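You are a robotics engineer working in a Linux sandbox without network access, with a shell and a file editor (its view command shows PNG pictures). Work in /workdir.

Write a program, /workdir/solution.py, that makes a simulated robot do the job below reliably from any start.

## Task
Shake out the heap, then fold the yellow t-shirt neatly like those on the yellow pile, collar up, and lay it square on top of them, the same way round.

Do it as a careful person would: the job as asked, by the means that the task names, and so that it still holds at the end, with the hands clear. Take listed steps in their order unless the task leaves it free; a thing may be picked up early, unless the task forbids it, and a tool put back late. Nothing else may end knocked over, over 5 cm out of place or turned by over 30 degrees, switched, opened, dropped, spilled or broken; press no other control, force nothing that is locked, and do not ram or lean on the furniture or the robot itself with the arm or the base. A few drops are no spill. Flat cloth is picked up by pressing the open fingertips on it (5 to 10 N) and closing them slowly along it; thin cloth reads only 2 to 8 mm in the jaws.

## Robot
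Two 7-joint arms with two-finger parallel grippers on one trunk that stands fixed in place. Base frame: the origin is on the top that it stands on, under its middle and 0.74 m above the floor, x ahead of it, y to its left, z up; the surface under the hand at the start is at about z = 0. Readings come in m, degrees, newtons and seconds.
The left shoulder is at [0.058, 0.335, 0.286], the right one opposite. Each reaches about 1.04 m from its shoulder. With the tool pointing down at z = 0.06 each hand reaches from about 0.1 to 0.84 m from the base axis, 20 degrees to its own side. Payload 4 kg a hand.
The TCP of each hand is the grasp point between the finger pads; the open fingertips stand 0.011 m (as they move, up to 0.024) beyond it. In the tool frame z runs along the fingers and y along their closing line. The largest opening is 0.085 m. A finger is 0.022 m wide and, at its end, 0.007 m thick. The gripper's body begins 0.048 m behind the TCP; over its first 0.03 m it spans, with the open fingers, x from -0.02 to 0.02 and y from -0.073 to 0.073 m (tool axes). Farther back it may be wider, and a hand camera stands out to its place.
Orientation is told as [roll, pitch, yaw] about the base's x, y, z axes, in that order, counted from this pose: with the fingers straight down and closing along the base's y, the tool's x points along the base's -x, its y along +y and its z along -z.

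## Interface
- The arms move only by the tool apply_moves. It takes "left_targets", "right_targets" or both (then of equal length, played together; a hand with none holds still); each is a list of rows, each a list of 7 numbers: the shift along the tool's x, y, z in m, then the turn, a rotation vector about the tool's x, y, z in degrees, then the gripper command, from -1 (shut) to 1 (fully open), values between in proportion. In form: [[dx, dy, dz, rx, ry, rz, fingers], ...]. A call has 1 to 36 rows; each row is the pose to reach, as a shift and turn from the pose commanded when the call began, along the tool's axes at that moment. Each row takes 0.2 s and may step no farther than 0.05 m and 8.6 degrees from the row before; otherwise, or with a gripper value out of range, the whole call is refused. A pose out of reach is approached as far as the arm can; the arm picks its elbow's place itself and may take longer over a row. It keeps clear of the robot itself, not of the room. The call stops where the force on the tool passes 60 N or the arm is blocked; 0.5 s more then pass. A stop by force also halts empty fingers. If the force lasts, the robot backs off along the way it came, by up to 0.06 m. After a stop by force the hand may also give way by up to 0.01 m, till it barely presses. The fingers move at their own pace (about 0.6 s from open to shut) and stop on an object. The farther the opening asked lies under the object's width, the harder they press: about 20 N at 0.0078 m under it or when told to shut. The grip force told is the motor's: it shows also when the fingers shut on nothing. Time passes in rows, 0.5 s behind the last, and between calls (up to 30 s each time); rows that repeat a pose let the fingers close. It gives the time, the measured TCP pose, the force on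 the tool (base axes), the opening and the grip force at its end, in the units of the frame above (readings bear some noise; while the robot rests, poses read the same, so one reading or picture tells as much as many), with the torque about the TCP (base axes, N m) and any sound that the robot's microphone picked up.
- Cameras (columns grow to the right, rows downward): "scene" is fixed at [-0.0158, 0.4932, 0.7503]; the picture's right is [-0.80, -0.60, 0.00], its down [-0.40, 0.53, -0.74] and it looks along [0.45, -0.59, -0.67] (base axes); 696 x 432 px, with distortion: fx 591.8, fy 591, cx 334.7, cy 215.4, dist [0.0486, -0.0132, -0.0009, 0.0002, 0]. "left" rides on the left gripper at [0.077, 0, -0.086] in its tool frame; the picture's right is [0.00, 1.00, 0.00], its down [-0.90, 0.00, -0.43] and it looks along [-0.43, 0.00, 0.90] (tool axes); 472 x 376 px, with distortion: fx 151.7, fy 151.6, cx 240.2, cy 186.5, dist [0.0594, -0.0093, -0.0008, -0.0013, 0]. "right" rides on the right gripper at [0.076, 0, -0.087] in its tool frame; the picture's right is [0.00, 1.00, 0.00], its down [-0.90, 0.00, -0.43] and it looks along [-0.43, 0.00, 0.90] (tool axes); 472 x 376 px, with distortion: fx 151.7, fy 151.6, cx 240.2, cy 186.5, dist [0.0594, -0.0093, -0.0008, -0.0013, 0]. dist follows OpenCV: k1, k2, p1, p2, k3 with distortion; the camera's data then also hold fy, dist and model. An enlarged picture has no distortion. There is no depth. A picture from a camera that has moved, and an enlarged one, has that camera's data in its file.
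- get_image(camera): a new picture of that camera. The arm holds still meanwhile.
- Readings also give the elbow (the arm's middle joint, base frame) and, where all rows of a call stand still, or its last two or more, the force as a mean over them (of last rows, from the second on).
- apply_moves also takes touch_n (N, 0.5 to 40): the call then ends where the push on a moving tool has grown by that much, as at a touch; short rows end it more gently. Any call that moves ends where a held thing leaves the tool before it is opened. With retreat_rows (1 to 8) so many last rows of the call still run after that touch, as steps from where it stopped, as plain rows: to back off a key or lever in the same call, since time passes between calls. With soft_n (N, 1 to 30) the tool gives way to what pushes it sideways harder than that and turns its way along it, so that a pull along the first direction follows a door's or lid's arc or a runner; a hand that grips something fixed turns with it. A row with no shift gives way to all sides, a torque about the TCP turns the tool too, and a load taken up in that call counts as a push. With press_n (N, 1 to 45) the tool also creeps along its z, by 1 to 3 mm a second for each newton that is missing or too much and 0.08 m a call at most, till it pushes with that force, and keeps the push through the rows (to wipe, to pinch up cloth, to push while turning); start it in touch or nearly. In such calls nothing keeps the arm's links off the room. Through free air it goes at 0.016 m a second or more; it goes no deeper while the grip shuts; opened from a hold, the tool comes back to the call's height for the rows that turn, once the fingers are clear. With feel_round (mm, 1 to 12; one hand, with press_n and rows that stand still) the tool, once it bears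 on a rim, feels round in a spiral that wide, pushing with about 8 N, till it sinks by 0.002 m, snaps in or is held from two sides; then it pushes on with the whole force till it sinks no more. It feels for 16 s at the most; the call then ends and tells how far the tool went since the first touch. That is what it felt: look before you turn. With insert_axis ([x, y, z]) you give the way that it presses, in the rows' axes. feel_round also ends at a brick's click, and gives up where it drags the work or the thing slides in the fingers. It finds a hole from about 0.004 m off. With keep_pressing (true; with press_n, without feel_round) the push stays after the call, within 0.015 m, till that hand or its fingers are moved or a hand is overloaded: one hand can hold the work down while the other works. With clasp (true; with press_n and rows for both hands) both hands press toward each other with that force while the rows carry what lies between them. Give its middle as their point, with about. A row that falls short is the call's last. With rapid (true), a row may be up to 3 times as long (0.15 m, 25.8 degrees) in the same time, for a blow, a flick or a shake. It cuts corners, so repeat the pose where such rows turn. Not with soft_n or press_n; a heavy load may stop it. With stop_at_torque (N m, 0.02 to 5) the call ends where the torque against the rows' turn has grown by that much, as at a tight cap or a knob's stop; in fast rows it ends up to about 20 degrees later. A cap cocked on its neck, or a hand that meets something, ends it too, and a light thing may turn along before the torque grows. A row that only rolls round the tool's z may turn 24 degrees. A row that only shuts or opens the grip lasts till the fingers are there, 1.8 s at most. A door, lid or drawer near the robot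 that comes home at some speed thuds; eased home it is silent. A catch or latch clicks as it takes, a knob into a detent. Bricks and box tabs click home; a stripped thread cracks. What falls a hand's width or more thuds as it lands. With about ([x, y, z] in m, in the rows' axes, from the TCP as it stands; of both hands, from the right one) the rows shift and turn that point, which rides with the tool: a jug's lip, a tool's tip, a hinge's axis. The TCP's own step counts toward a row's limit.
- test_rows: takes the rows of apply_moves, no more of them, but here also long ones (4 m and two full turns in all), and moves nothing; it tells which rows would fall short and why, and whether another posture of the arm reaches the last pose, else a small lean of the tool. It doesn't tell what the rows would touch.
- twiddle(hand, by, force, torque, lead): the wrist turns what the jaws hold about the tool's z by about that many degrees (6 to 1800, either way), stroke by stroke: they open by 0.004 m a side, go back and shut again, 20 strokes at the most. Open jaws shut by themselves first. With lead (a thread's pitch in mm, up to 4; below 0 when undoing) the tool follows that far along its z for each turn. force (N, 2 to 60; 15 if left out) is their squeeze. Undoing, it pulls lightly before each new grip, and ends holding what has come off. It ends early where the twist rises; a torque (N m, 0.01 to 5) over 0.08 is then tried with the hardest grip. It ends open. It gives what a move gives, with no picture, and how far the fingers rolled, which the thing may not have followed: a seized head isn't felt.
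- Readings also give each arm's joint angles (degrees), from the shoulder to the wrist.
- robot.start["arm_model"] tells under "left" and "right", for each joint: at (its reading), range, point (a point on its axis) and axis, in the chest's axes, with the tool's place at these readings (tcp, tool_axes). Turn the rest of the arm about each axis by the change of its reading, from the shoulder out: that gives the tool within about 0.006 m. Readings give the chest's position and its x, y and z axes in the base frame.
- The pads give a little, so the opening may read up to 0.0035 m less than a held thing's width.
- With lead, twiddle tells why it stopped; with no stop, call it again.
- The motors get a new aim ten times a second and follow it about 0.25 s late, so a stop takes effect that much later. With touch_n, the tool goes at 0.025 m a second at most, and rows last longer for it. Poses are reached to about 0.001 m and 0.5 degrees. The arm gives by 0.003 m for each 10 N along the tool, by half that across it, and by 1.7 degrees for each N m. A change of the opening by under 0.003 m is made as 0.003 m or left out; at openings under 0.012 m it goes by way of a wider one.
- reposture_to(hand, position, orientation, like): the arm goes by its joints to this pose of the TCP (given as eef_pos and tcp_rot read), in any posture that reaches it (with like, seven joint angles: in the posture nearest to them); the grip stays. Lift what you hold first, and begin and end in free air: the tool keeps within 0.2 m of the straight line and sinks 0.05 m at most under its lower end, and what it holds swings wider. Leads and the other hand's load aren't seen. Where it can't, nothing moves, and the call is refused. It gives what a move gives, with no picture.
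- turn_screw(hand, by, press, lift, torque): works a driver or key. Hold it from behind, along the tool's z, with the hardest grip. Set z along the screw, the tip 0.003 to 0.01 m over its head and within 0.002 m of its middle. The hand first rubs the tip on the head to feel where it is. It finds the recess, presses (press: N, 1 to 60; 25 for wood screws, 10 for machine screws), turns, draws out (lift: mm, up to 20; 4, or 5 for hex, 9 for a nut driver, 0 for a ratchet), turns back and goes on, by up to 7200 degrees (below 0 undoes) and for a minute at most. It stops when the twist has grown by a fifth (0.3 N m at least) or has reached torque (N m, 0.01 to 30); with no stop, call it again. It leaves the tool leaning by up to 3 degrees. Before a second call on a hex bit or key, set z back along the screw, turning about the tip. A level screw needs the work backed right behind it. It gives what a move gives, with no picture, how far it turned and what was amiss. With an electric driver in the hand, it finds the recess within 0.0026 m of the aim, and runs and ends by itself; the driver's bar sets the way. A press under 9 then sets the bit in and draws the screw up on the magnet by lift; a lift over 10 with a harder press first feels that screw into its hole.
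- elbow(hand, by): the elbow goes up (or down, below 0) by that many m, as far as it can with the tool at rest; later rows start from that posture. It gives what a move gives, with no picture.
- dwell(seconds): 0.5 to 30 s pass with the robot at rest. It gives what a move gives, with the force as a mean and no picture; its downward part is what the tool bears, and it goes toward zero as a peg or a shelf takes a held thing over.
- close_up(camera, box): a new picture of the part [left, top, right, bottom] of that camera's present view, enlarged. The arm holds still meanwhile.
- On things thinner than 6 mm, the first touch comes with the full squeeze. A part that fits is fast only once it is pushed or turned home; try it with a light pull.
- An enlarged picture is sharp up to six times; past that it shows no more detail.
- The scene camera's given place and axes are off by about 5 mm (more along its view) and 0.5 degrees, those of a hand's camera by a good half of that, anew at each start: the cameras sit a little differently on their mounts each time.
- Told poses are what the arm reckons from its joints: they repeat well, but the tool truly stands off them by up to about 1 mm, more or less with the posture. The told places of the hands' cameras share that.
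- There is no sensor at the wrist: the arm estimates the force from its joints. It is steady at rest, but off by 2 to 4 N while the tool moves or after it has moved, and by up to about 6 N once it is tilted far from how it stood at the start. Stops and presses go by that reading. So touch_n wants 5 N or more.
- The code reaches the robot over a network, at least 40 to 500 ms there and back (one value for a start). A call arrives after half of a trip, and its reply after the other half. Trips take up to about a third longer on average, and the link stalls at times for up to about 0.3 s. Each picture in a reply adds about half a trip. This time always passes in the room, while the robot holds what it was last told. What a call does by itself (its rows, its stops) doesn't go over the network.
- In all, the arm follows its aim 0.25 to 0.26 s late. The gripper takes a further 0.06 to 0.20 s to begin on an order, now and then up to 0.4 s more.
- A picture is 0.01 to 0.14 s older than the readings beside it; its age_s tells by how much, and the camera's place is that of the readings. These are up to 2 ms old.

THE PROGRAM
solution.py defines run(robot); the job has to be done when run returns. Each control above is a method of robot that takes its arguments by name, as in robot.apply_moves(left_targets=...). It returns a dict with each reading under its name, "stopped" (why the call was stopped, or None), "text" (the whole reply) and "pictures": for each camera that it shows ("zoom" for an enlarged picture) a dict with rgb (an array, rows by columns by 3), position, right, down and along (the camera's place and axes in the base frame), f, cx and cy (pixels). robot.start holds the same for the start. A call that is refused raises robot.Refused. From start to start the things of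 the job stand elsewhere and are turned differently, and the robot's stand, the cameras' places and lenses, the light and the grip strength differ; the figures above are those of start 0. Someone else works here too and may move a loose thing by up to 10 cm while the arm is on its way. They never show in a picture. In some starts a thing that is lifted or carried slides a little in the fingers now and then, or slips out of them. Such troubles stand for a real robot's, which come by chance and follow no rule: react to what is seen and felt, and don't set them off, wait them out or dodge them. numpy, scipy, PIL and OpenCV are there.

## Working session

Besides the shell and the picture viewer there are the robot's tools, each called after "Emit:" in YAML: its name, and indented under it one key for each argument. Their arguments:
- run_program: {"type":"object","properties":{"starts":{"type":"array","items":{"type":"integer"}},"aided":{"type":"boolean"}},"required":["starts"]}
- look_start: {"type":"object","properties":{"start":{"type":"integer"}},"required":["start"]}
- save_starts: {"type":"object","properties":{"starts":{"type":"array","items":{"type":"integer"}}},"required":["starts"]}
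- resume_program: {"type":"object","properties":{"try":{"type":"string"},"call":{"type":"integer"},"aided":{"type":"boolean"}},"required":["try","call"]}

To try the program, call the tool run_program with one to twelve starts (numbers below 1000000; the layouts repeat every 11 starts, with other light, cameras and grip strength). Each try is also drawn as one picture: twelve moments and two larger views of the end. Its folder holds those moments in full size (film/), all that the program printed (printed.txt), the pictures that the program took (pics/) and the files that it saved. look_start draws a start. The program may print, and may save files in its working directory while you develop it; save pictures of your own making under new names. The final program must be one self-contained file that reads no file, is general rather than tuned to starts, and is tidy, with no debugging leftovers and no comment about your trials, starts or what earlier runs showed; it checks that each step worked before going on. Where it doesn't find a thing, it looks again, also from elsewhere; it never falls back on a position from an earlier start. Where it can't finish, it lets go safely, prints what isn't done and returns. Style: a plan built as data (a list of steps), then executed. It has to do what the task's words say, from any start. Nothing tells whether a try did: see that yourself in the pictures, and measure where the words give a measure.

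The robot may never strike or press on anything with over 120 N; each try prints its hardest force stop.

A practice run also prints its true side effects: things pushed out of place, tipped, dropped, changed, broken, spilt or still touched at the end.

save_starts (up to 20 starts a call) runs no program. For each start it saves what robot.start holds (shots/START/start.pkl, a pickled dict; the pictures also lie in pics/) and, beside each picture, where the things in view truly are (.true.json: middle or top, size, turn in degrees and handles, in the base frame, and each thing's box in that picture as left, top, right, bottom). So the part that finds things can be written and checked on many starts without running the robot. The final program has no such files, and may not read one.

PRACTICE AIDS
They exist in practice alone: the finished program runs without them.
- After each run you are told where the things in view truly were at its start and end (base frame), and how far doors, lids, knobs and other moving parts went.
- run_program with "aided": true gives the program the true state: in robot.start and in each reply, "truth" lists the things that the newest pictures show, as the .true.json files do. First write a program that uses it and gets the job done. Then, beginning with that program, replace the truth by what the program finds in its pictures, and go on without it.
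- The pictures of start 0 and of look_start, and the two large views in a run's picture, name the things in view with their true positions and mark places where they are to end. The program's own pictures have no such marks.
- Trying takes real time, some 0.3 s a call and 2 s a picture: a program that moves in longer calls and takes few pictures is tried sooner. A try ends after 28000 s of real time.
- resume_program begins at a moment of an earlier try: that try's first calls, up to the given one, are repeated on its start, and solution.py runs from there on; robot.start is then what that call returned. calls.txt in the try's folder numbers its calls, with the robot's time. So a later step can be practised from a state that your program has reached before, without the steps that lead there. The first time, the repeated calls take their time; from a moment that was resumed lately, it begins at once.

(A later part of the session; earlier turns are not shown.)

```bash
cd /workdir; cat src/f_haul.py src/g_layout.py src/h_handle.py
```

```text
# ---------------------------------------------------------------- moving cloth, as data

# How to take cloth: the way out over its edge (None if any will do), the fingers' opening, their
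# lean toward the cloth, their height, how still the inner finger stays, and their push in N.
Grip = namedtuple("Grip", "outward opening lean floor still press", defaults=(None, 0.04, 0, 0.0, 0.6, 7))
# A place on the way of the gripped points, with the turn of the cloth since it was taken.
Stop = namedtuple("Stop", "points z turn lean slack", defaults=(0, (0, 0), CARRYING))
# Where and how to take cloth; way(points, hands) gives the stops that take it up and lay it down.
# On the way it may be stretched to a span.
Haul = namedtuple("Haul", "points grip way hands span", defaults=(None, None))
Hold = namedtuple("Hold", "cost hands yaws")

BITE = 0.03                          # cloth taken into the fingers at an edge
FOLD_LINE = 0.088                    # the side folds, from the middle of the shirt
SHORTFALL = 0.02                     # of the hem from the shoulders, so that both can be taken
BUNDLE_BITE = 0.046
HEM_SPAN, TIP_SPAN = 0.275, 0.41     # between the hands when they lay the hem, or two far tips
TIP_LINE = 0.125                     # where far tips are laid, ahead of the middle of a place


def route_of(stops, hold):
    """The hands' aims at the stops; a hand whose yaw is None turns as suits its arm."""
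    return [{hand: aim(xy, z, natural_yaw(hand, xy) if yaw is None else yaw + stop.turn,
                       stop.slack, stop.lean)
             for hand, yaw, xy, z in zip(hold.hands, hold.yaws, stop.points, stop.z * vec(1, 1))}
            for stop in stops]


def taking(points, grip):
    """The stop at which the open fingers stand on the cloth, the inner one on its point."""
    if grip.outward is None:
        return Stop(points, grip.floor + 0.007, slack=PLUCKING)
    sine = np.sin(np.radians(grip.lean))
    return Stop(points + grip.outward * grip.opening / 2,
                grip.floor + 0.005 + (grip.opening / 2 + 0.007) * sine,
                lean=-grip.outward * grip.lean, slack=PINCHING)


def aside(hand):
    return aim(vec(0.27, 0.38 * SIDES[hand]), 0.38, 180, LOOSE)


def best_hold(haul, room):
    """The hands and yaws that do a haul with the least strain."""
    points, grip = haul.points, haul.grip
    holds = [Hold(1e4, None, None)]
    for hands in [haul.hands] if haul.hands else itertools.permutations((0, 1), len(points)):
        if len(hands) == 2 and abs(crossing(*points[list(hands)])) > 115:
            continue
        up, down = haul.way(points, hands)
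        stops = [taking(points, grip)] + up[1:] + down
        hanging = np.concatenate([stop.points for stop in stops])
        brushing = ((excess(0.08 - MAP.sample(room.from_tall, hanging)) / 0.01) ** 2).sum()
        choices = [[None]] * len(hands)
        if grip.outward is not None:
            for k, hand in enumerate(hands):
                naturals = vec(*(natural_yaw(hand, stop.points[k]) - stop.turn for stop in stops))
                yaws = wrapped(bearing(grip.outward) + SIDES * 90, naturals.mean())
                twists = abs(yaws[:, None] - naturals).max(1)
                choices[k] = yaws[twists <= max(twists.min(), 150)]
        for yaws in itertools.product(*choices):
            route = route_of(stops, Hold(0, hands, yaws))
            aims = [[stage.get(hand) or aside(hand) for hand in (0, 1)] for stage in route]
            holds.append(Hold(fit_path(aims, partial(strain, room=room), 0.3)[1] + brushing, hands, yaws))
    return min(holds, key=lambda hold: hold.cost)


def span_of(points):
    return length(points[0] - points[1])


def widened(stops, span):
    """The stops with their two points set a span apart."""
    return [stop._replace(points=stop.points.mean(0) + unit(stop.points - stop.points.mean(0)) * span / 2)
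            for stop in stops]


def uncrossed(points, hands):
    """Two points in the order in which the hands reach them without crossing."""
    return points if abs(crossing(*points[list(hands)])) < 90 else points[::-1]


def swing(start, end, z, hands, lean=vec(0, 0)):
    """Stops that carry two points to two others, turning so that the arms do not cross."""
    middles = vec(start.mean(0), end.mean(0))
    lines = vec(start[0] - start[1], end[0] - end[1])
    crossed = vec(*(crossing(*points[list(hands)]) for points in (start, end)))
    naturals = bearing(lines) - crossed
    turn = crossed[1] - crossed[0] + wrapped(naturals[1] - naturals[0])
    count = int(abs(turn) / 30) + 1
    stops = []
    for part in np.arange(1, count + 1) / count:
        share = vec(1 - part, part)
        half = toward(bearing(lines[0]) + turn * part) * (share @ length(lines)) / 2
        stops.append(Stop(share @ middles + SIDES[:, None] * half, z, turn * part, lean * part))
    return stops


def lifting(points, inward, z):
    """Stops that peel cloth off the table until it hangs, moving a little toward its middle."""
    return [Stop(points + inward * 0.4, z * 0.4), Stop(points + inward * 0.9, z)]


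def laying(points, inward, depth, floor, turn, drag=0.03, leans=(0, 15, 32)):
    """Stops that lay hanging cloth down, so that it trails inward from the points."""
    return [Stop(points + inward * (depth + drag), floor + depth, turn, inward * leans[0]),
            Stop(points + inward * depth * 0.35, floor + depth * 0.3, turn, inward * leans[1]),
            Stop(points, floor + 0.012, turn, inward * leans[2], LAYING)]


def trailing(point, grip, zone, side, depth):
    """The haul that lifts the shirt by one point and lays it across the zone as a strip."""
    end, inward = zone.at(0.07, vec(side * (depth / 2 - 0.04))), across(toward(zone.angle)) * -side

    def way(points, hands):
        return ([Stop(points, 0.2), Stop(points, depth), Stop(zone.at(0.04, vec(0)), depth)],
                laying(end, inward, depth - 0.08, 0.0, 0))
    return Haul(point[None], grip, way)


def spreading(points, grip, centre, ends, goal, depth, hands, longest):
    """The haul that lifts the shirt by two points and lays it down in a goal.

    ends(hands) gives the points at which the hands are to end if the cloth lets them part so far.
    """
    def way(start, order):
        end, z = ends(order), depth + 0.04
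        inward = goal.centre - end.mean(0)
        span = np.clip(span_of(start) - 0.01, 0.17, span_of(end) - 0.02)
        up = lifting(start, centre - start.mean(0), z)
        up += swing(up[-1].points, widened([Stop(end + inward, z)], span)[0].points, z, order)
        return up, laying(end, unit(inward), depth, 0.0, up[-1].turn)
    return Haul(points, grip, way, hands, longest)


def by_tips(points, centre, zone):
    ends = zone.at(TIP_LINE, SIDES * TIP_SPAN / 2)
    return spreading(points, Grip(), centre, partial(uncrossed, ends), zone, 0.32, None, 0.45)


def by_hem(points, shirt, goal, hands, flip):
    ends = goal.at(0.008 - HALF_LENGTH, (-SIDES if flip else SIDES) * HEM_SPAN / 2)
    grip = Grip(-toward(shirt.angle), 0.028)
    return spreading(points, grip, shirt.centre, lambda _: ends, goal, 0.39, hands, HEM_SPAN)


def folding(points, grip, crease, floor):
    """The haul that turns a flap over, in an arc about a line through the point crease."""
    reach = (points - crease) @ grip.outward
    ends = points - 2 * reach[:, None] * grip.outward

    def way(start, hands):
        stops = []
        for part in np.linspace(0, 1, 7)[1:]:
            gone = (1 - np.cos(np.pi * part)) / 2
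            z = (floor + 0.004) * gone + 0.78 * reach * np.sin(np.pi * part)
            stops.append(Stop(start + (ends - start) * gone, z, 0, grip.outward * 36 * part, LAYING))
        return stops[:3], stops[3:]
    return Haul(points, grip, way)


def side_fold(shirt, side, cuff):
    outward = across(toward(shirt.angle)) * side
    points = vec(shirt.at(0.018 - HALF_LENGTH, side * HALF_WIDTH), cuff) - outward * BITE
    return folding(points, Grip(outward, 0.036), shirt.at(0, side * FOLD_LINE), 0.008)


def half_fold(strip, hem=-HALF_LENGTH, shoulders=0.17):
    """The haul that lays the hem just short of the shoulders."""
    points = strip.at(hem + vec(0.022, 0.022), SIDES * STRIP_GRIP)
    crease = strip.at(np.mean(hem + shoulders - SHORTFALL) / 2)
    return folding(points, Grip(-toward(strip.angle), 0.033), crease, 0.016)


def transfer(strip, pile, shoulders=0.17, depth=0.165):
    """The haul that takes a folded shirt by its collar end, turns it over and lays it on the pile."""
    grip = Grip(toward(strip.angle), 0.054, 18, still=0.25)
    back, z = -toward(pile.angle), PILE_TOP + depth + 0.05

    def way(start, hands):
        end = pile.at(PILE_SIZE[0] / 2 - 0.03, -SIDES * span_of(start) / 2)
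        up = lifting(start, -grip.outward * depth / 2, z)
        up += swing(up[-1].points, end, z, hands, back * 40)
        down = laying(end, back, depth, PILE_TOP + 0.01, up[-1].turn, 0.0, (50, 45, 40))
        return up + [down[0]._replace(z=z)], down
    return Haul(strip.at(shoulders - BUNDLE_BITE, SIDES * STRIP_GRIP), grip, way)


# ---------------------------------------------------------------- where to work

class Layout:
    """Chooses where and which way round the shirt is to lie."""

    EXTRA_LAY = 12                   # the cost of taking it up by the hem once more
    # Points on one half of a shirt's rim, and within it.
    RIM = vec((-0.195, 0.05), (-0.195, 0.1), (-0.195, 0.146), (-0.14, 0.146), (-0.08, 0.146),
              (-0.02, 0.146), (0.025, 0.19), (0.1, 0.225), (0.135, 0.17), (0.16, 0.12),
              (0.195, 0.05), (-0.1, 0.04), (0.05, 0.04))
    # Where the two hands pass while they open it, and while they lay it by the hem and fold it.
    OPENING = [((ahead, left), (ahead, -left))
               for ahead, left in ((-0.2, 0.22), (-0.08, 0.205), (0.02, 0.205), (0.125, 0.205), (-0.18, 0.13))]
    FOLDING = ([((ahead, left), (ahead, -left))
                for ahead, left in ((-0.18, 0.13), (0.22, 0.13), (-0.18, 0.065), (0.17, 0.065))]
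               + [((-0.18, side * hem), (0.07, side * cuff))
                  for side in SIDES for hem, cuff in ((0.13, 0.205), (0.05, 0))])

    def __init__(self, room, pile):
        self.room, self.pile = room, pile
        self.zone = min(self.candidates(self.OPENING, 8), key=self.opening)
        self.places = self.candidates(self.FOLDING, 18)
        cramping = np.concatenate([self.cramping(place) for place in self.places])
        self.holding = np.array([self.hem_holds(place, place) for place in self.places])
        # What is still to pay from each place, lying face down (0) or face up (1).
        self.rest = np.array([(self.finishing(place), 1e4) for place in self.places])
        for _ in range(2):
            for face in (0, 1):
                again = self.holding + [self.onward(order ^ face)[0] for order in (0, 1)]
                self.rest[:, face] = np.minimum(self.rest[:, face],
                                                again.min(1) + cramping + self.EXTRA_LAY)

    def candidates(self, passes, count):
        """The places that look best by a rough reckoning, at most one for each direction."""
        ticks = np.arange(0.2, 0.66, 0.01), np.arange(-0.4, 0.41, 0.01)
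        centres = np.stack(np.meshgrid(*ticks), -1).reshape(-1, 2)
        ranked = []
        for angle in range(0, 360, 15):
            effort = self.cramping(Place(centres, angle)) + self.reaching(Place(centres, angle), passes)
            ranked.append((effort.min(), Place(centres[effort.argmin()], angle)))
        ranked.sort(key=lambda entry: entry[0])
        return [place for effort, place in ranked[:count] if effort < 3 * ranked[0][0] + 60]

    def cramping(self, place):
        """The cost of a shirt's nearness to other things, above all to the pile."""
        cost = 0
        for (ahead, left), side in itertools.product(self.RIM, SIDES):
            xy = np.atleast_2d(place.at(ahead, side * left))
            from_pile = (abs(self.pile.local(xy)) - PILE_SIZE / 2).max(-1)
            cost = cost + ((excess(0.025 - MAP.sample(self.room.from_clutter, xy)) / 0.014) ** 2
                           + (excess(0.035 - from_pile) / 0.012) ** 2)
        return cost

    def reaching(self, place, passes):
        """A rough cost of the hands' passing pairs of points in a place."""
        def one(hand, xy):
            reach = length(xy - SHOULDERS[hand, :2])
            tall = np.minimum(MAP.sample(self.room.from_tall, xy),
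                              MAP.sample(self.room.from_walls, xy) + 0.03)
            return ((excess(reach - 0.62) / 0.06) ** 2 + (excess(0.32 - reach) / 0.05) ** 2
                    + (excess(0.15 - tall) / 0.04) ** 2 + (excess(0.1 - tall) / 0.01) ** 2
                    + (excess(0.13 - trunk_distance(raised(xy, 0.08))) / 0.025) ** 2)

        def both(left, right):
            return one(0, left) + one(1, right) + (excess(abs(crossing(left, right)) - 60) / 20) ** 2

        return sum(np.minimum(both(place.at(*a), place.at(*b)), both(place.at(*b), place.at(*a)))
                   for a, b in passes)

    def opening(self, zone):
        """The cost of working a shirt open in a zone."""
        tips = by_tips(zone.at(TIP_LINE, SIDES * TIP_SPAN / 2), zone.centre, zone)
        return (2 * self.cramping(zone).item() + best_hold(tips, self.room).cost
                + min(self.hem_holds(zone, zone)) / 2 + (zone.centre[1] / 0.09) ** 2)

    def hem_holds(self, shirt, goal):
        """The costs of laying a shirt in a goal by its hem, in either order of the hands."""
        points = shirt.at(0.017 - HALF_LENGTH, SIDES * 0.13)
        return [best_hold(by_hem(points, shirt, goal, hands, False), self.room).cost
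                for hands in ((0, 1), (1, 0))]

    def finishing(self, shirt):
        """The cost of folding a shirt that lies face down, and of taking it to the pile."""
        hauls = [side_fold(shirt, side, shirt.at(0.085, side * 0.2)) for side in SIDES]
        hauls += [half_fold(shirt), transfer(shirt, self.pile)]
        return self.cramping(shirt).item() + sum(best_hold(haul, self.room).cost for haul in hauls)

    def onward(self, order, known=True):
        """The cost, place and face of the best lay, holding the hem as one face down is held in an order."""
        rest = self.rest if known else self.rest.mean(1, keepdims=True)
        costs = self.holding[:, [order, 1 - order]] + rest
        index, face = np.unravel_index(costs.argmin(), costs.shape)
        return costs.min(), self.places[index], face

    def next_lay(self, shirt, face):
        """The cost, goal, hands and flip of the best lay by the hem. The face may be unknown (None)."""
        choices = []
        for order, cost in enumerate(self.hem_holds(shirt, shirt)):
            rest, goal, new_face = self.onward(order ^ (face or 0), face is not None)
            choices.append((cost / 2 + rest, goal, (order, 1 - order), new_face != (face or 0)))
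        return min(choices, key=lambda choice: choice[0])

    def suits(self, shirt):
        """Whether a shirt that lies face down may as well be folded where it is."""
        return self.finishing(shirt) < 1.2 * self.next_lay(shirt, 0)[0] + self.EXTRA_LAY


# ---------------------------------------------------------------- moving cloth, by hand

class Handler(Arms):
    """Looks at cloth, takes it, stretches and shakes it and lets it go."""

    THINNEST = 0.0012                # the least opening that tells of cloth in the fingers
    TAUT = 4.5                       # the pull of stretched cloth on both hands together, in N

    def travel(self, goals, opening=None, clear=0.13):
        """Rises, crosses over and comes down at {hand: aim}. A hand without an aim stands aside."""
        route = [{}, {}, {}, {}]
        for hand, now in enumerate(self.poses()):
            goal = goals.get(hand) or aside(hand)
            up, over = (vec(*pose[:2], max(pose[2], clear), *pose[3:]) for pose in (now, goal.pose))
            aims = (Aim(up, CARRYING), Aim((up + over) / 2, LOOSE),
                    Aim(over, np.maximum(goal.slack, CARRYING)), goal)
            for stage, one in zip(route, aims):
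                stage[hand] = one
        self.go(route, opening=opening)

    def viewpoint(self, target, distance):
        """The hand and pose from which a camera looks best at a point on the table."""
        now, choices = self.poses(), []
        for hand, tilt, turn in itertools.product((0, 1), (0, -12, 12, 24, 36), range(-90, 91, 30)):
            lean = unit(target - SHOULDERS[hand, :2]) * tilt
            pose = vec(0, 0, 0, natural_yaw(hand, target) + turn, *lean)
            axes = tool_axes(pose)
            pose[:3] = raised(target, 0) - axes[2] * (distance - 0.11) - axes[0] * 0.05
            pair = np.array([pose if other == hand else aside(other).pose for other in (0, 1)])
            cost = ((strain(pair, self.room) ** 2).sum() + (tilt / 15) ** 2
                    + abs(pose[3] - now[hand, 3]) / 150)
            choices.append((cost, hand, pose))
        return min(choices, key=lambda choice: choice[0])[1:]

    def close_up(self, hand, target, radius):
        picture = self.picture(hand)
        ring = raised(target + toward(np.arange(0, 360, 30)) * radius, 0.02)
        column, row, _ = project(picture, ring)
        height, width = picture["rgb"].shape[:2]
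        box = np.clip((column.min(), row.min(), column.max(), row.max()), 0, (width, height) * 2)
        reply = self.robot.close_up(camera=HANDS[hand], box=box.astype(int).tolist())
        return reply["pictures"]["zoom"]

    def look(self, target, radius, z, pile=None):
        """The outline of the yellow thing about a point; looks again until it is all in view."""
        outline = None
        for _ in range(3):
            hand, pose = self.viewpoint(target, min(0.56, 0.2 + 1.35 * radius))
            self.travel({hand: Aim(pose, VIEWING)})
            self.untwist()
            outline = find_outline(self.close_up(hand, target, radius), target, z, radius + 0.1, pile)
            if outline and outline.whole:
                break
            target, radius = (outline.centre, radius + 0.04) if outline else (target, radius + 0.1)
        if not outline:
            raise Trouble("no yellow cloth is in view")
        return outline

    def openings(self, hands, opening):
        return np.where(np.isin((0, 1), hands), opening, self.opening)

    def check_hold(self, hands):
        if min(self.width(hand) for hand in hands) < self.THINNEST:
            raise Trouble("a hand holds no cloth")

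    def take(self, points, grip, hold):
        """Presses the open fingers on the cloth and shuts them. Gives the gripped points."""
        self.travel(route_of([taking(points, grip)], hold)[0], self.openings(hold.hands, grip.opening))
        start, shift = self.poses(), np.zeros((2, 6))
        shift[:, :2] = 0.2 * tool_axes(start)[:, 1, :2] if grip.outward is None else -grip.outward * grip.still
        shift[:, 2] = -np.sin(np.radians(grip.lean))
        shares = [0, 0, 0, 0, 0.2, 0.4, 0.6, 0.8, 1, 1, 1]
        self.play([start + shift * share * grip.opening / 2 for share in shares],
                  [self.openings(hold.hands, grip.opening * (1 - share)) for share in shares],
                  hold.hands, **({"press_n": grip.press} if grip.press else {}))
        self.check_hold(hold.hands)
        return self.gripped(hold)

    def gripped(self, hold):
        return self.poses()[list(hold.hands), :2]

    def carry(self, stops, hold, **options):
        self.go(route_of(stops, hold), **options)
        self.check_hold(hold.hands)

    def stretch(self, longest):
        """Draws the hands apart until the cloth between them is taut. Gives the span to keep."""
        step, line = longest / 25, unit(np.subtract(*self.poses()[:, :3]))
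        slack = (self.force(1) - self.force(0)) @ line
        for _ in range(16):
            poses = self.poses()
            span = length(np.subtract(*poses[:, :3]))
            if span > longest - step / 2 or (self.force(1) - self.force(0)) @ line - slack > self.TAUT:
                break
            poses[:, :3] += SIDES[:, None] * line * step / 2
            self.go([{hand: Aim(pose, LAYING) for hand, pose in enumerate(poses)}], rest=1)
        return span - step / 2

    def shake(self, hands):
        """Jerks the cloth: up and down in one hand, to and fro between two."""
        start, strokes = self.poses(), np.zeros((2, 2, 6))
        strokes[:, hands, 2] = -0.08 if len(hands) == 1 else -0.03
        if len(hands) == 2:
            strokes[..., :2] = 0.07 * SIDES[:, None, None] * across(unit(np.subtract(*start[:, :2])))
        stroke = strokes[(strain(start + strokes, self.room) ** 2).sum(-1).argmin()]
        self.play([start + stroke * share for share in (1, 0, 1, 0, 1, 0, 0)], hands=hands, rapid=True)
        self.check_hold(hands)

    def let_go(self, hands, opening=0.03):
        """Opens with the lower finger at rest, and draws the fingers out along their length."""
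        start = self.poses()
        _, closing, forward = np.moveaxis(tool_axes(start), 1, 0)
        upper = np.c_[closing * np.clip(closing[:, 2:] * 5, -1, 1) * opening / 2, np.zeros((2, 3))]
        self.play([start + upper * share for share in (0.5, 1, 1)], self.openings(hands, opening), hands)
        back = start + upper - np.c_[forward * 0.04, np.zeros((2, 3))]
        self.go([{hand: Aim(back[hand] + vec(0, 0, z, 0, 0, 0), slack) for hand in hands}
                 for z, slack in ((0.004, LAYING), (0.06, CARRYING))], speed=0.6)
```

```bash
cd /workdir; cat src/i_job.py; cat fake.py fk.sh t_lay.py
```

```text
# ---------------------------------------------------------------- the job

# Where the hands look round from: x, distance from the middle, turn and forward lean.
STATIONS = ((0.3, 0.24, 120, 0), (0.3, 0.24, 50, 0), (0.3, 0.26, 0, 26), (0.3, 0.17, 0, 26),
            (0.23, 0.215, 0, 26))
EASY, HARDEST = 70, 900              # costs of holds


class Job:
    """What is known of the room and the shirt, and the steps that change it."""

    def __init__(self, robot):
        self.arms = Handler(robot)
        self.pile = self.layout = None
        self.centre = None           # where the shirt is thought to be
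        self.left_at = None          # the points at which it was last let go
        self.shirt = None            # its place, once it lies flat
        self.outline = None          # and its outline then

    def survey(self):
        arms = self.arms
        start, pictures = arms.poses(), []
        arms.go([{hand: aim(pose[:2], max(pose[2], 0.34), pose[3], CARRYING)
                  for hand, pose in enumerate(start)}])
        for x, y, turn, lean in STATIONS:
            arms.go([{hand: aim(vec(x, y * SIDES[hand]), 0.43, 180 + np.sign(start[hand, 3] - 180) * turn,
                                (0.01, 10, 8, 8), (lean, 0)) for hand in (0, 1)}])
            pictures += [arms.picture(hand) for hand in (0, 1)]
        things = yellow_things(pictures)
        points = np.concatenate([surface_points(pictures[4 + hand::2]) for hand in (0, 1)])
        arms.room = Room(pictures, points, np.any(things, 0))
        for thing in things[:2]:
            outline = arms.look(MAP.xy[thing].mean(0), 0.17, 0.03)
            pile = as_pile(outline)
            if pile:
                self.pile = pile
            else:
                self.centre = outline.centre
        if self.pile is None or self.centre is None:
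            raise Trouble("the pile and the heap were not both found")
        arms.room.set_pile(self.pile)
        self.layout = Layout(arms.room, self.pile)

    def look(self, radius=0.29, z=0.005):
        outline = self.arms.look(self.centre, radius, z, self.pile)
        self.centre = outline.centre
        return outline

    def take(self, *choices):
        """Takes hold for the easiest haul of the first list of hauls that has an easy one.

        Gives the haul, the hold, and the stops that take the cloth up and lay it down.
        """
        tried = []
        for hauls in choices:
            tried += [(best_hold(haul, self.arms.room), haul) for haul in hauls]
            hold, haul = min(tried, key=lambda pair: pair[0].cost)
            if hold.cost < EASY:
                break
        if hold.cost > HARDEST:
            raise Trouble("the cloth lies where the hands cannot take it")
        return (haul, hold, *haul.way(self.arms.take(haul.points, haul.grip, hold), hold.hands))

    def lift_and_lay(self, *choices):
        """Lifts the shirt, stretches it if two hands hold it, shakes it and lays it down again."""
        arms = self.arms
        haul, hold, up, down = self.take(*choices)
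        self.centre = up[-1].points.mean(0)
        arms.carry(up, hold)
        if haul.span:
            down = widened(down, min(arms.stretch(haul.span), span_of(down[0].points)))
        arms.shake(hold.hands)
        arms.carry(down, hold)
        self.left_at = arms.gripped(hold)
        self.centre = (down[0].points + down[-1].points).mean(0) / 2
        arms.let_go(hold.hands)

    def by_one(self, points, grip=Grip(), depth=0.5):
        return [trailing(point, grip, self.layout.zone, side, depth) for point in points for side in SIDES]

    def shake_out(self):
        for floor in (0.033, 0.02, 0.008):
            try:
                self.lift_and_lay(self.by_one([self.centre], Grip(opening=0.055, floor=floor, press=0), 0.45))
                return
            except Trouble:
                self.put_down()
                self.look(0.2, 0.03)
        raise Trouble("the heap was not caught")

    def spread(self):
        """Works the shirt open until it lies flat and face down where it can be folded."""
        laid, areas = False, []
        for _ in range(12):
            outline = self.look()
            place = find_hem(outline)
            far = outline.inside(outline.farthest(length(outline.edge - self.left_at.mean(0))))
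            if place:
                face = face_of(outline, place)
                if face == 0 and laid and self.layout.suits(place):
                    self.shirt, self.outline = place, outline
                    return
                _, goal, hands, flip = self.layout.next_lay(place, face)
                self.lift_and_lay([by_hem(hem_corners(outline, place), place, goal, hands, flip)])
                laid, areas = True, []
                continue
            laid = False
            areas = areas + [outline.area] if len(self.left_at) == 2 else [outline.area]
            tips = vec(*(outline.inside(tip) for tip in next_tips(outline, self.left_at)))
            bunched = len(self.left_at) == 1 and span_of(tips) < 0.39
            stuck = len(areas) > 2 and areas[-1] < 1.08 * areas[-3]
            if bunched or stuck:
                self.lift_and_lay(self.by_one([far]), self.by_one(tips))
            else:
                self.lift_and_lay([by_tips(tips, outline.centre, self.layout.zone)], self.by_one(tips))
        raise Trouble("the shirt did not come open")

    def fold(self, haul):
        _, hold, up, down = self.take([haul])
        self.arms.carry(up + down, hold, speed=0.6, rest=1)
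        self.arms.let_go(hold.hands)

    def fold_side(self, side):
        self.fold(side_fold(self.shirt, side, cuff_of(self.outline, self.shirt, side)))
        self.outline = self.look(0.25)

    def fold_in_half(self):
        self.shirt = centred(self.outline, self.shirt, np.linspace(-0.18, 0.12, 16))
        self.fold(half_fold(self.shirt, *strip_ends(self.outline, self.shirt)))
        self.centre = self.shirt.at(0.1)

    def find_pile_again(self):
        pile = as_pile(self.arms.look(self.pile.centre, 0.15, 0.03))
        if not pile:
            raise Trouble("the pile is not to be seen")
        self.pile = pile
        self.arms.room.set_pile(pile)

    def lay_on_pile(self):
        arms, shirt = self.arms, self.shirt
        outline = self.look(0.17, 0.005)
        _, hold, up, down = self.take([transfer(shirt, self.pile, strip_ends(outline, shirt)[1])])
        arms.carry(up + down[:1], hold, rest=3)
        arms.carry(down[1:], hold, speed=0.55)
        arms.let_go(hold.hands, 0.04)
        arms.look(self.pile.centre, 0.17, 0.06)

    def put_down(self):
        """Lays what the hands still hold on the free table, and opens them."""
        arms = self.arms
        hands = tuple(hand for hand in (0, 1)
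                      if arms.opening[hand] == 0 and arms.width(hand) >= arms.THINNEST)
        with contextlib.suppress(Trouble, arms.robot.Refused):
            if hands and arms.poses()[hands, 2].max() > 0.03:
                hold = Hold(0, hands, arms.poses()[hands, 3])
                points = arms.gripped(hold)
                ends = points - points.mean(0) + self.layout.zone.centre
                arms.go(route_of([Stop(points, 0.35), Stop(ends, 0.35), Stop(ends, 0.06)], hold))
                self.centre, self.left_at = ends.mean(0), ends[:1]
        with contextlib.suppress(Trouble, arms.robot.Refused):
            arms.let_go(tuple(hand for hand in (0, 1) if arms.opening[hand] == 0) or (0, 1))


# A step, and the step to go back to if it fails.
Step = namedtuple("Step", "name action arguments fallback")
SURVEY, SHAKE, SPREAD = "find the pile and the heap", "shake out the heap", "spread the shirt face down"
PLAN = [
    Step(SURVEY, Job.survey, (), SURVEY),
    Step(SHAKE, Job.shake_out, (), SHAKE),
    Step(SPREAD, Job.spread, (), SPREAD),
    Step("fold in one side", Job.fold_side, (1,), SPREAD),
    Step("fold in the other side", Job.fold_side, (-1,), SPREAD),
    Step("fold the hem up to the collar", Job.fold_in_half, (), SPREAD),
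    Step("find the pile again", Job.find_pile_again, (), "find the pile again"),
    Step("lay the shirt on the pile", Job.lay_on_pile, (), SPREAD),
]
SETBACKS = 3                         # failed steps after which the job is given up


def run(robot):
    job, names, index, setbacks = Job(robot), [step.name for step in PLAN], 0, 0
    while index < len(PLAN):
        step = PLAN[index]
        try:
            step.action(job, *step.arguments)
            index += 1
        except (Trouble, robot.Refused) as trouble:
            job.put_down()
            setbacks += 1
            if setbacks == SETBACKS:
                print(f"Not done: {', '.join(names[index:])} ({trouble}).")
                return
            index = names.index(step.fallback)
"""offline kinematic stand-in: checks code paths and strain"""
import sys,os,pickle; sys.path.insert(0,'/workdir')
D='/workdir/tmp/fake'+sys.argv[1]; os.makedirs(D,exist_ok=True); os.chdir(D)
import core,hooks
from core import *
from hooks import log,R
import kin
LIM=vec(175,126,175,145,175,117,175)
def jac(h,q):
    tcp,ax,P,A=kin.fk(h,q); return tcp,ax,np.r_[np.cross(A,tcp-P).T,A.T]
def ik(h,q,p,A,n=3):
    q=np.array(q,float)
    for it in range(n):
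        t,ax,J=jac(h,q); e=np.r_[p-t,Rotation.from_matrix(A.T@ax).as_rotvec()]
        d=np.degrees(J.T@np.linalg.solve(J@J.T+1e-5*np.eye(6),e)); free=(abs(q+d)<LIM-2)|(q*d<0); J=J*free
        d=np.degrees(J.T@np.linalg.solve(J@J.T+1e-5*np.eye(6),e)); q=np.clip(q+d*min(1,25/abs(d).max()),-LIM,LIM)
    return q
class Fake:
    class Refused(Exception): pass
    def __init__(s):
        s.t=0; s.axes=[tool_axes(vec(0,0,0,180,0,0))]*2; s.tcp=[vec(.3,.24,.43),vec(.3,-.24,.43)]; s.w=[.085,.085]; s.poly=None
        s.q=[ik(h,vec(20,-10,0,95,0,95,0),s.tcp[h],s.axes[h],20) for h in (0,1)]
        s.start=s.read(); s.start.update({'arm_model':kin.M,'chest position':[0,0,.2859]})
    def read(s,text=''):
        r={'stopped':None,'text':text,'time_s':round(s.t,1)}
        for h,n in enumerate(HANDS):
            A=s.axes[h]; r[n+'_eef_pos']=s.tcp[h].tolist(); r[n+'_tcp_rot']=Rotation.from_matrix(A.T*vec(-1,1,-1)).as_euler('xyz',degrees=True).tolist()
            r[n+'_gripper_width']=max(s.w[h],.004); r[n+'_wrist_force']=[0,0,0]; r[n+'_elbow']=kin.fk(h,s.q[h])[2][3].tolist()
            r[n+'_joint angles']=s.q[h].tolist()
        return r
    def apply_moves(s,rapid=False,**kw):
        rows={h:np.array(kw[n+'_targets']) for h,n in enumerate(HANDS) if kw.get(n+'_targets')}; k=3 if rapid else 1
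        for h,r in rows.items():
            assert len(r)<=36
            rot=Rotation.from_rotvec(np.r_[[[0,0,0]],r[:,3:6]],degrees=True); st=np.degrees((rot[:-1].inv()*rot[1:]).magnitude()).max(); sh=length(np.diff(np.r_[[[0,0,0]],r[:,:3]],axis=0)).max()
            if st>8.6*k or sh>.05*k: raise s.Refused(f'step {st:.1f} {sh:.3f}')
        P0,A0=list(s.tcp),list(s.axes); s.t+=.8
        for i in range(len(r)):
            s.t+=.2
            for h,r in rows.items():
                p=P0[h]+r[i,:3]@A0[h]; A=Rotation.from_rotvec(r[i,3:6],degrees=True).as_matrix().T@A0[h]
                Am=(Rotation.from_matrix([s.axes[h],A]).mean()).as_matrix()
                q=ik(h,ik(h,s.q[h],(p+s.tcp[h])/2,Am,3),p,A,5)
                if abs(kin.fk(h,q)[1]-A).max()>.04 or length(kin.fk(h,q)[0]-p)>.004: return s.read(f'{HANDS[h]} hand out of reach row {i} J{np.argmax(abs(q)-LIM)+1} {R(q,0)}')
                s.q[h],s.tcp[h],s.axes[h]=q,p,A; s.w[h]=(r[i,6]+1)*.0425
        return s.read()
    def elbow(s,hand,by):
        h=HANDS.index(hand); z=lambda q:kin.fk(h,q)[2][3][2]; goal=z(s.q[h])+by; s.t+=3
        for _ in range(80):
            nv=np.linalg.svd(jac(h,s.q[h])[2])[2][-1]; q=max((ik(h,s.q[h]+nv*d,s.tcp[h],s.axes[h],1) for d in (3,-3)),key=z)
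            if z(q)<=z(s.q[h]) or z(s.q[h])>goal or (abs(q)>LIM).any(): break
            s.q[h]=q
        return s.read()
    def reposture_to(s,hand,position,orientation,like):
        h=HANDS.index(hand); s.q[h]=ik(h,like,s.tcp[h],s.axes[h],30); s.t+=8; return s.read()
    def cam(s,h):
        A=s.axes[h]; return dict(position=s.tcp[h]+vec(.077,0,-.086)@A,right=A[1],down=unit(vec(-.9,0,-.43))@A,along=unit(vec(-.43,0,.9))@A,f=151.7,cx=240,cy=186,rgb=np.full((376,472,3),90,'u1'))
    def get_image(s,camera): return {'pictures':{camera:s.cam(HANDS.index(camera))}}
    def close_up(s,camera,box):
        c=s.cam(HANDS.index(camera)); k=min(472/(box[2]-box[0]),376/(box[3]-box[1])); c.update(f=c['f']*k,cx=236+(c['cx']-(box[0]+box[2])/2)*k,cy=188+(c['cy']-(box[1]+box[3])/2)*k)
        for poly in s.poly:
            u,v,_=project(c,raised(poly,0.005)); cv2.fillPoly(c['rgb'],[np.c_[u,v].round().astype('i4')],(200,150,30))
        return {'pictures':{'zoom':c}}
def shirt(p):
    half=[(-0.195,0.146),(0.035,0.146),(0.02,0.19),(0.105,0.235),(0.155,0.122),(0.195,0.05)]
    return np.array([p.at(a,b) for a,b in half]+[p.at(a,-b) for a,b in half[::-1]])
def rect(p,a0,a1,b): return np.array([p.at(a0,b),p.at(a1,b),p.at(a1,-b),p.at(a0,-b)])
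if __name__=='__main__':
    hooks.install(); rooms=pickle.load(open('/workdir/tmp/rooms.pkl','rb'))
    for k in map(int,sys.argv[1:]):
      for face in (0,1):
        if os.path.exists('log.txt'): os.remove('log.txt')
        room,pile,heap=rooms[k]; f=Fake(); job=Job(hooks.Spy(f)); job.arms.room=room; job.pile=Place(*pile); job.centre=heap; job.layout=L=pickle.load(open(f'/workdir/tmp/lay{k}.pkl','rb')); z=L.zone
        f.poly=[rect(Place(heap,0),-.07,.07,.07)]; n=[0]; F=[face]; lay=job.lift_and_lay; nl=L.next_lay
        def nl2(p,fc):
            r=nl(p,fc); F[0]^=int(r[3]); return r
        L.next_lay=nl2; core.face_of=lambda o,p: None if n[0]==4 else F[0]
        def lay2(*c):
            lay(*c); n[0]+=1
            if n[0]<=1: p=rect(z,.03,.11,.17)
            if n[0]==2: p=rect(z,.03,.11,.22)
            if n[0]==3: p=np.array([z.at(.13,.22),z.at(.13,-.22),z.at(-.14,.05)])
            if n[0]==4: p=shirt(Place(z.at(-.02),z.angle))
            if n[0]>4: p=job.left_at; b=bearing(job.centre-p.mean(0)); p=shirt(Place(p.mean(0)+toward(b)*.183,b))
            f.poly=[p]
        job.lift_and_lay=lay2
        try:
            job.shake_out(); job.spread(); job.fold_side(1); job.fold_side(-1); job.fold_in_half(); f.poly=[rect(job.shirt,0,.19,.09),rect(job.pile,-.09,.09,.09)]; job.lay_on_pile(); res='ok'
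        except (Trouble,Fake.Refused) as e: res=repr(e)
        print('layout',k,'face',face,'t',round(f.t),'lays',n[0],res,flush=True); os.system(f"cp log.txt ../fake_{k}_{face}.txt; grep -E '^> take|strain|drift|^!|out of reach|elbow|repos' log.txt | cut -c1-170 | grep -B1 -E 'strain|drift|^!|out of|elbow|repos' | grep -v '^--' | sed -E 's/ l \\[.*//'")
export OMP_NUM_THREADS=1 OPENBLAS_NUM_THREADS=1
python3 fake.py 0 1 2 3 4 5 > tmp/fa.txt 2>&1 & python3 fake.py 6 7 8 9 10 > tmp/fb.txt 2>&1; wait; cat tmp/fa.txt tmp/fb.txt | grep -E '^layout|strain ([3-9]|[0-9][0-9])|out of|Error' | cut -c1-160 | awk '!(s[$0]++)'
import sys,pickle,time
from core import *
from tools import montage
rooms=pickle.load(open('tmp/rooms.pkl','rb')); outs=[]
def px(xy): i=MAP.index(xy); return np.round(np.stack([320-i[...,1],320-i[...,0]],-1)*1.5).astype('i4')
def draw(vis,p,col):
    half=[(-0.195,0.146),(0.035,0.146),(0.02,0.2),(0.105,0.235),(0.155,0.122),(0.195,0.05)]
    pts=np.array([p.at(a,b) for a,b in half]+[p.at(a,-b) for a,b in half[::-1]]); cv2.polylines(vis,[px(pts)],True,col,1)
def one(k):
    room,pile,heap=rooms[k]; pile=Place(*pile); t=time.time(); L=Layout(room,pile); pickle.dump(L,open(f'tmp/lay{k}.pkl','wb'))
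    s=f'{k} {time.time()-t:.0f}s n{len(L.places)} zone {L.zone.centre.round(2)} {L.zone.angle} cramp {L.cramping(L.zone).item():.0f} tips {best_hold(by_tips(L.zone.at(TIP_LINE,SIDES*.205),L.zone.centre,L.zone),room).cost:.0f}'
    vis=np.zeros(room.table.shape+(3,),'u1'); vis[room.from_clutter>0]=(70,90,70); vis[room.from_walls<0]=(60,60,120); vis[room.from_tall<0]=(0,0,255)
    vis=cv2.resize(vis[::-1,::-1],None,fx=1.5,fy=1.5); draw(vis,L.zone,(255,255,255))
    for o,col in ((0,(0,255,255)),(1,(255,0,255))):
        c,p,f=L.onward(o); s+=f' | o{o} {c:.0f} {p.centre.round(2)} {p.angle} face{f}'; draw(vis,p,col)
        if f==0:
            hs=[side_fold(p, side, p.at(0.075, side * 0.228)) for side in SIDES]+[half_fold(p), transfer(p, pile)]
            s+=f' cr{L.cramping(p).item():.0f} hem{L.hem_holds(p,p)[o]:.0f} '+str([round(best_hold(h,room).cost) for h in hs])
    cv2.arrowedLine(vis,px(pile.centre),px(pile.at(0.1)),(0,255,255))
    for q in SHOULDERS: cv2.circle(vis,px(q[:2]),15,(255,255,255))
    cv2.putText(vis,str(k),(45,70),0,.6,(255,255,255))
    return s,vis[50:310,40:400]
if __name__=='__main__':
    import multiprocessing as mp
    res=mp.Pool(2).map(one,[int(a) for a in sys.argv[1:]] or sorted(rooms),1)
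    for s,_ in res: print(s)
    montage([v for _,v in res],'tmp/m.png',4,1)
```

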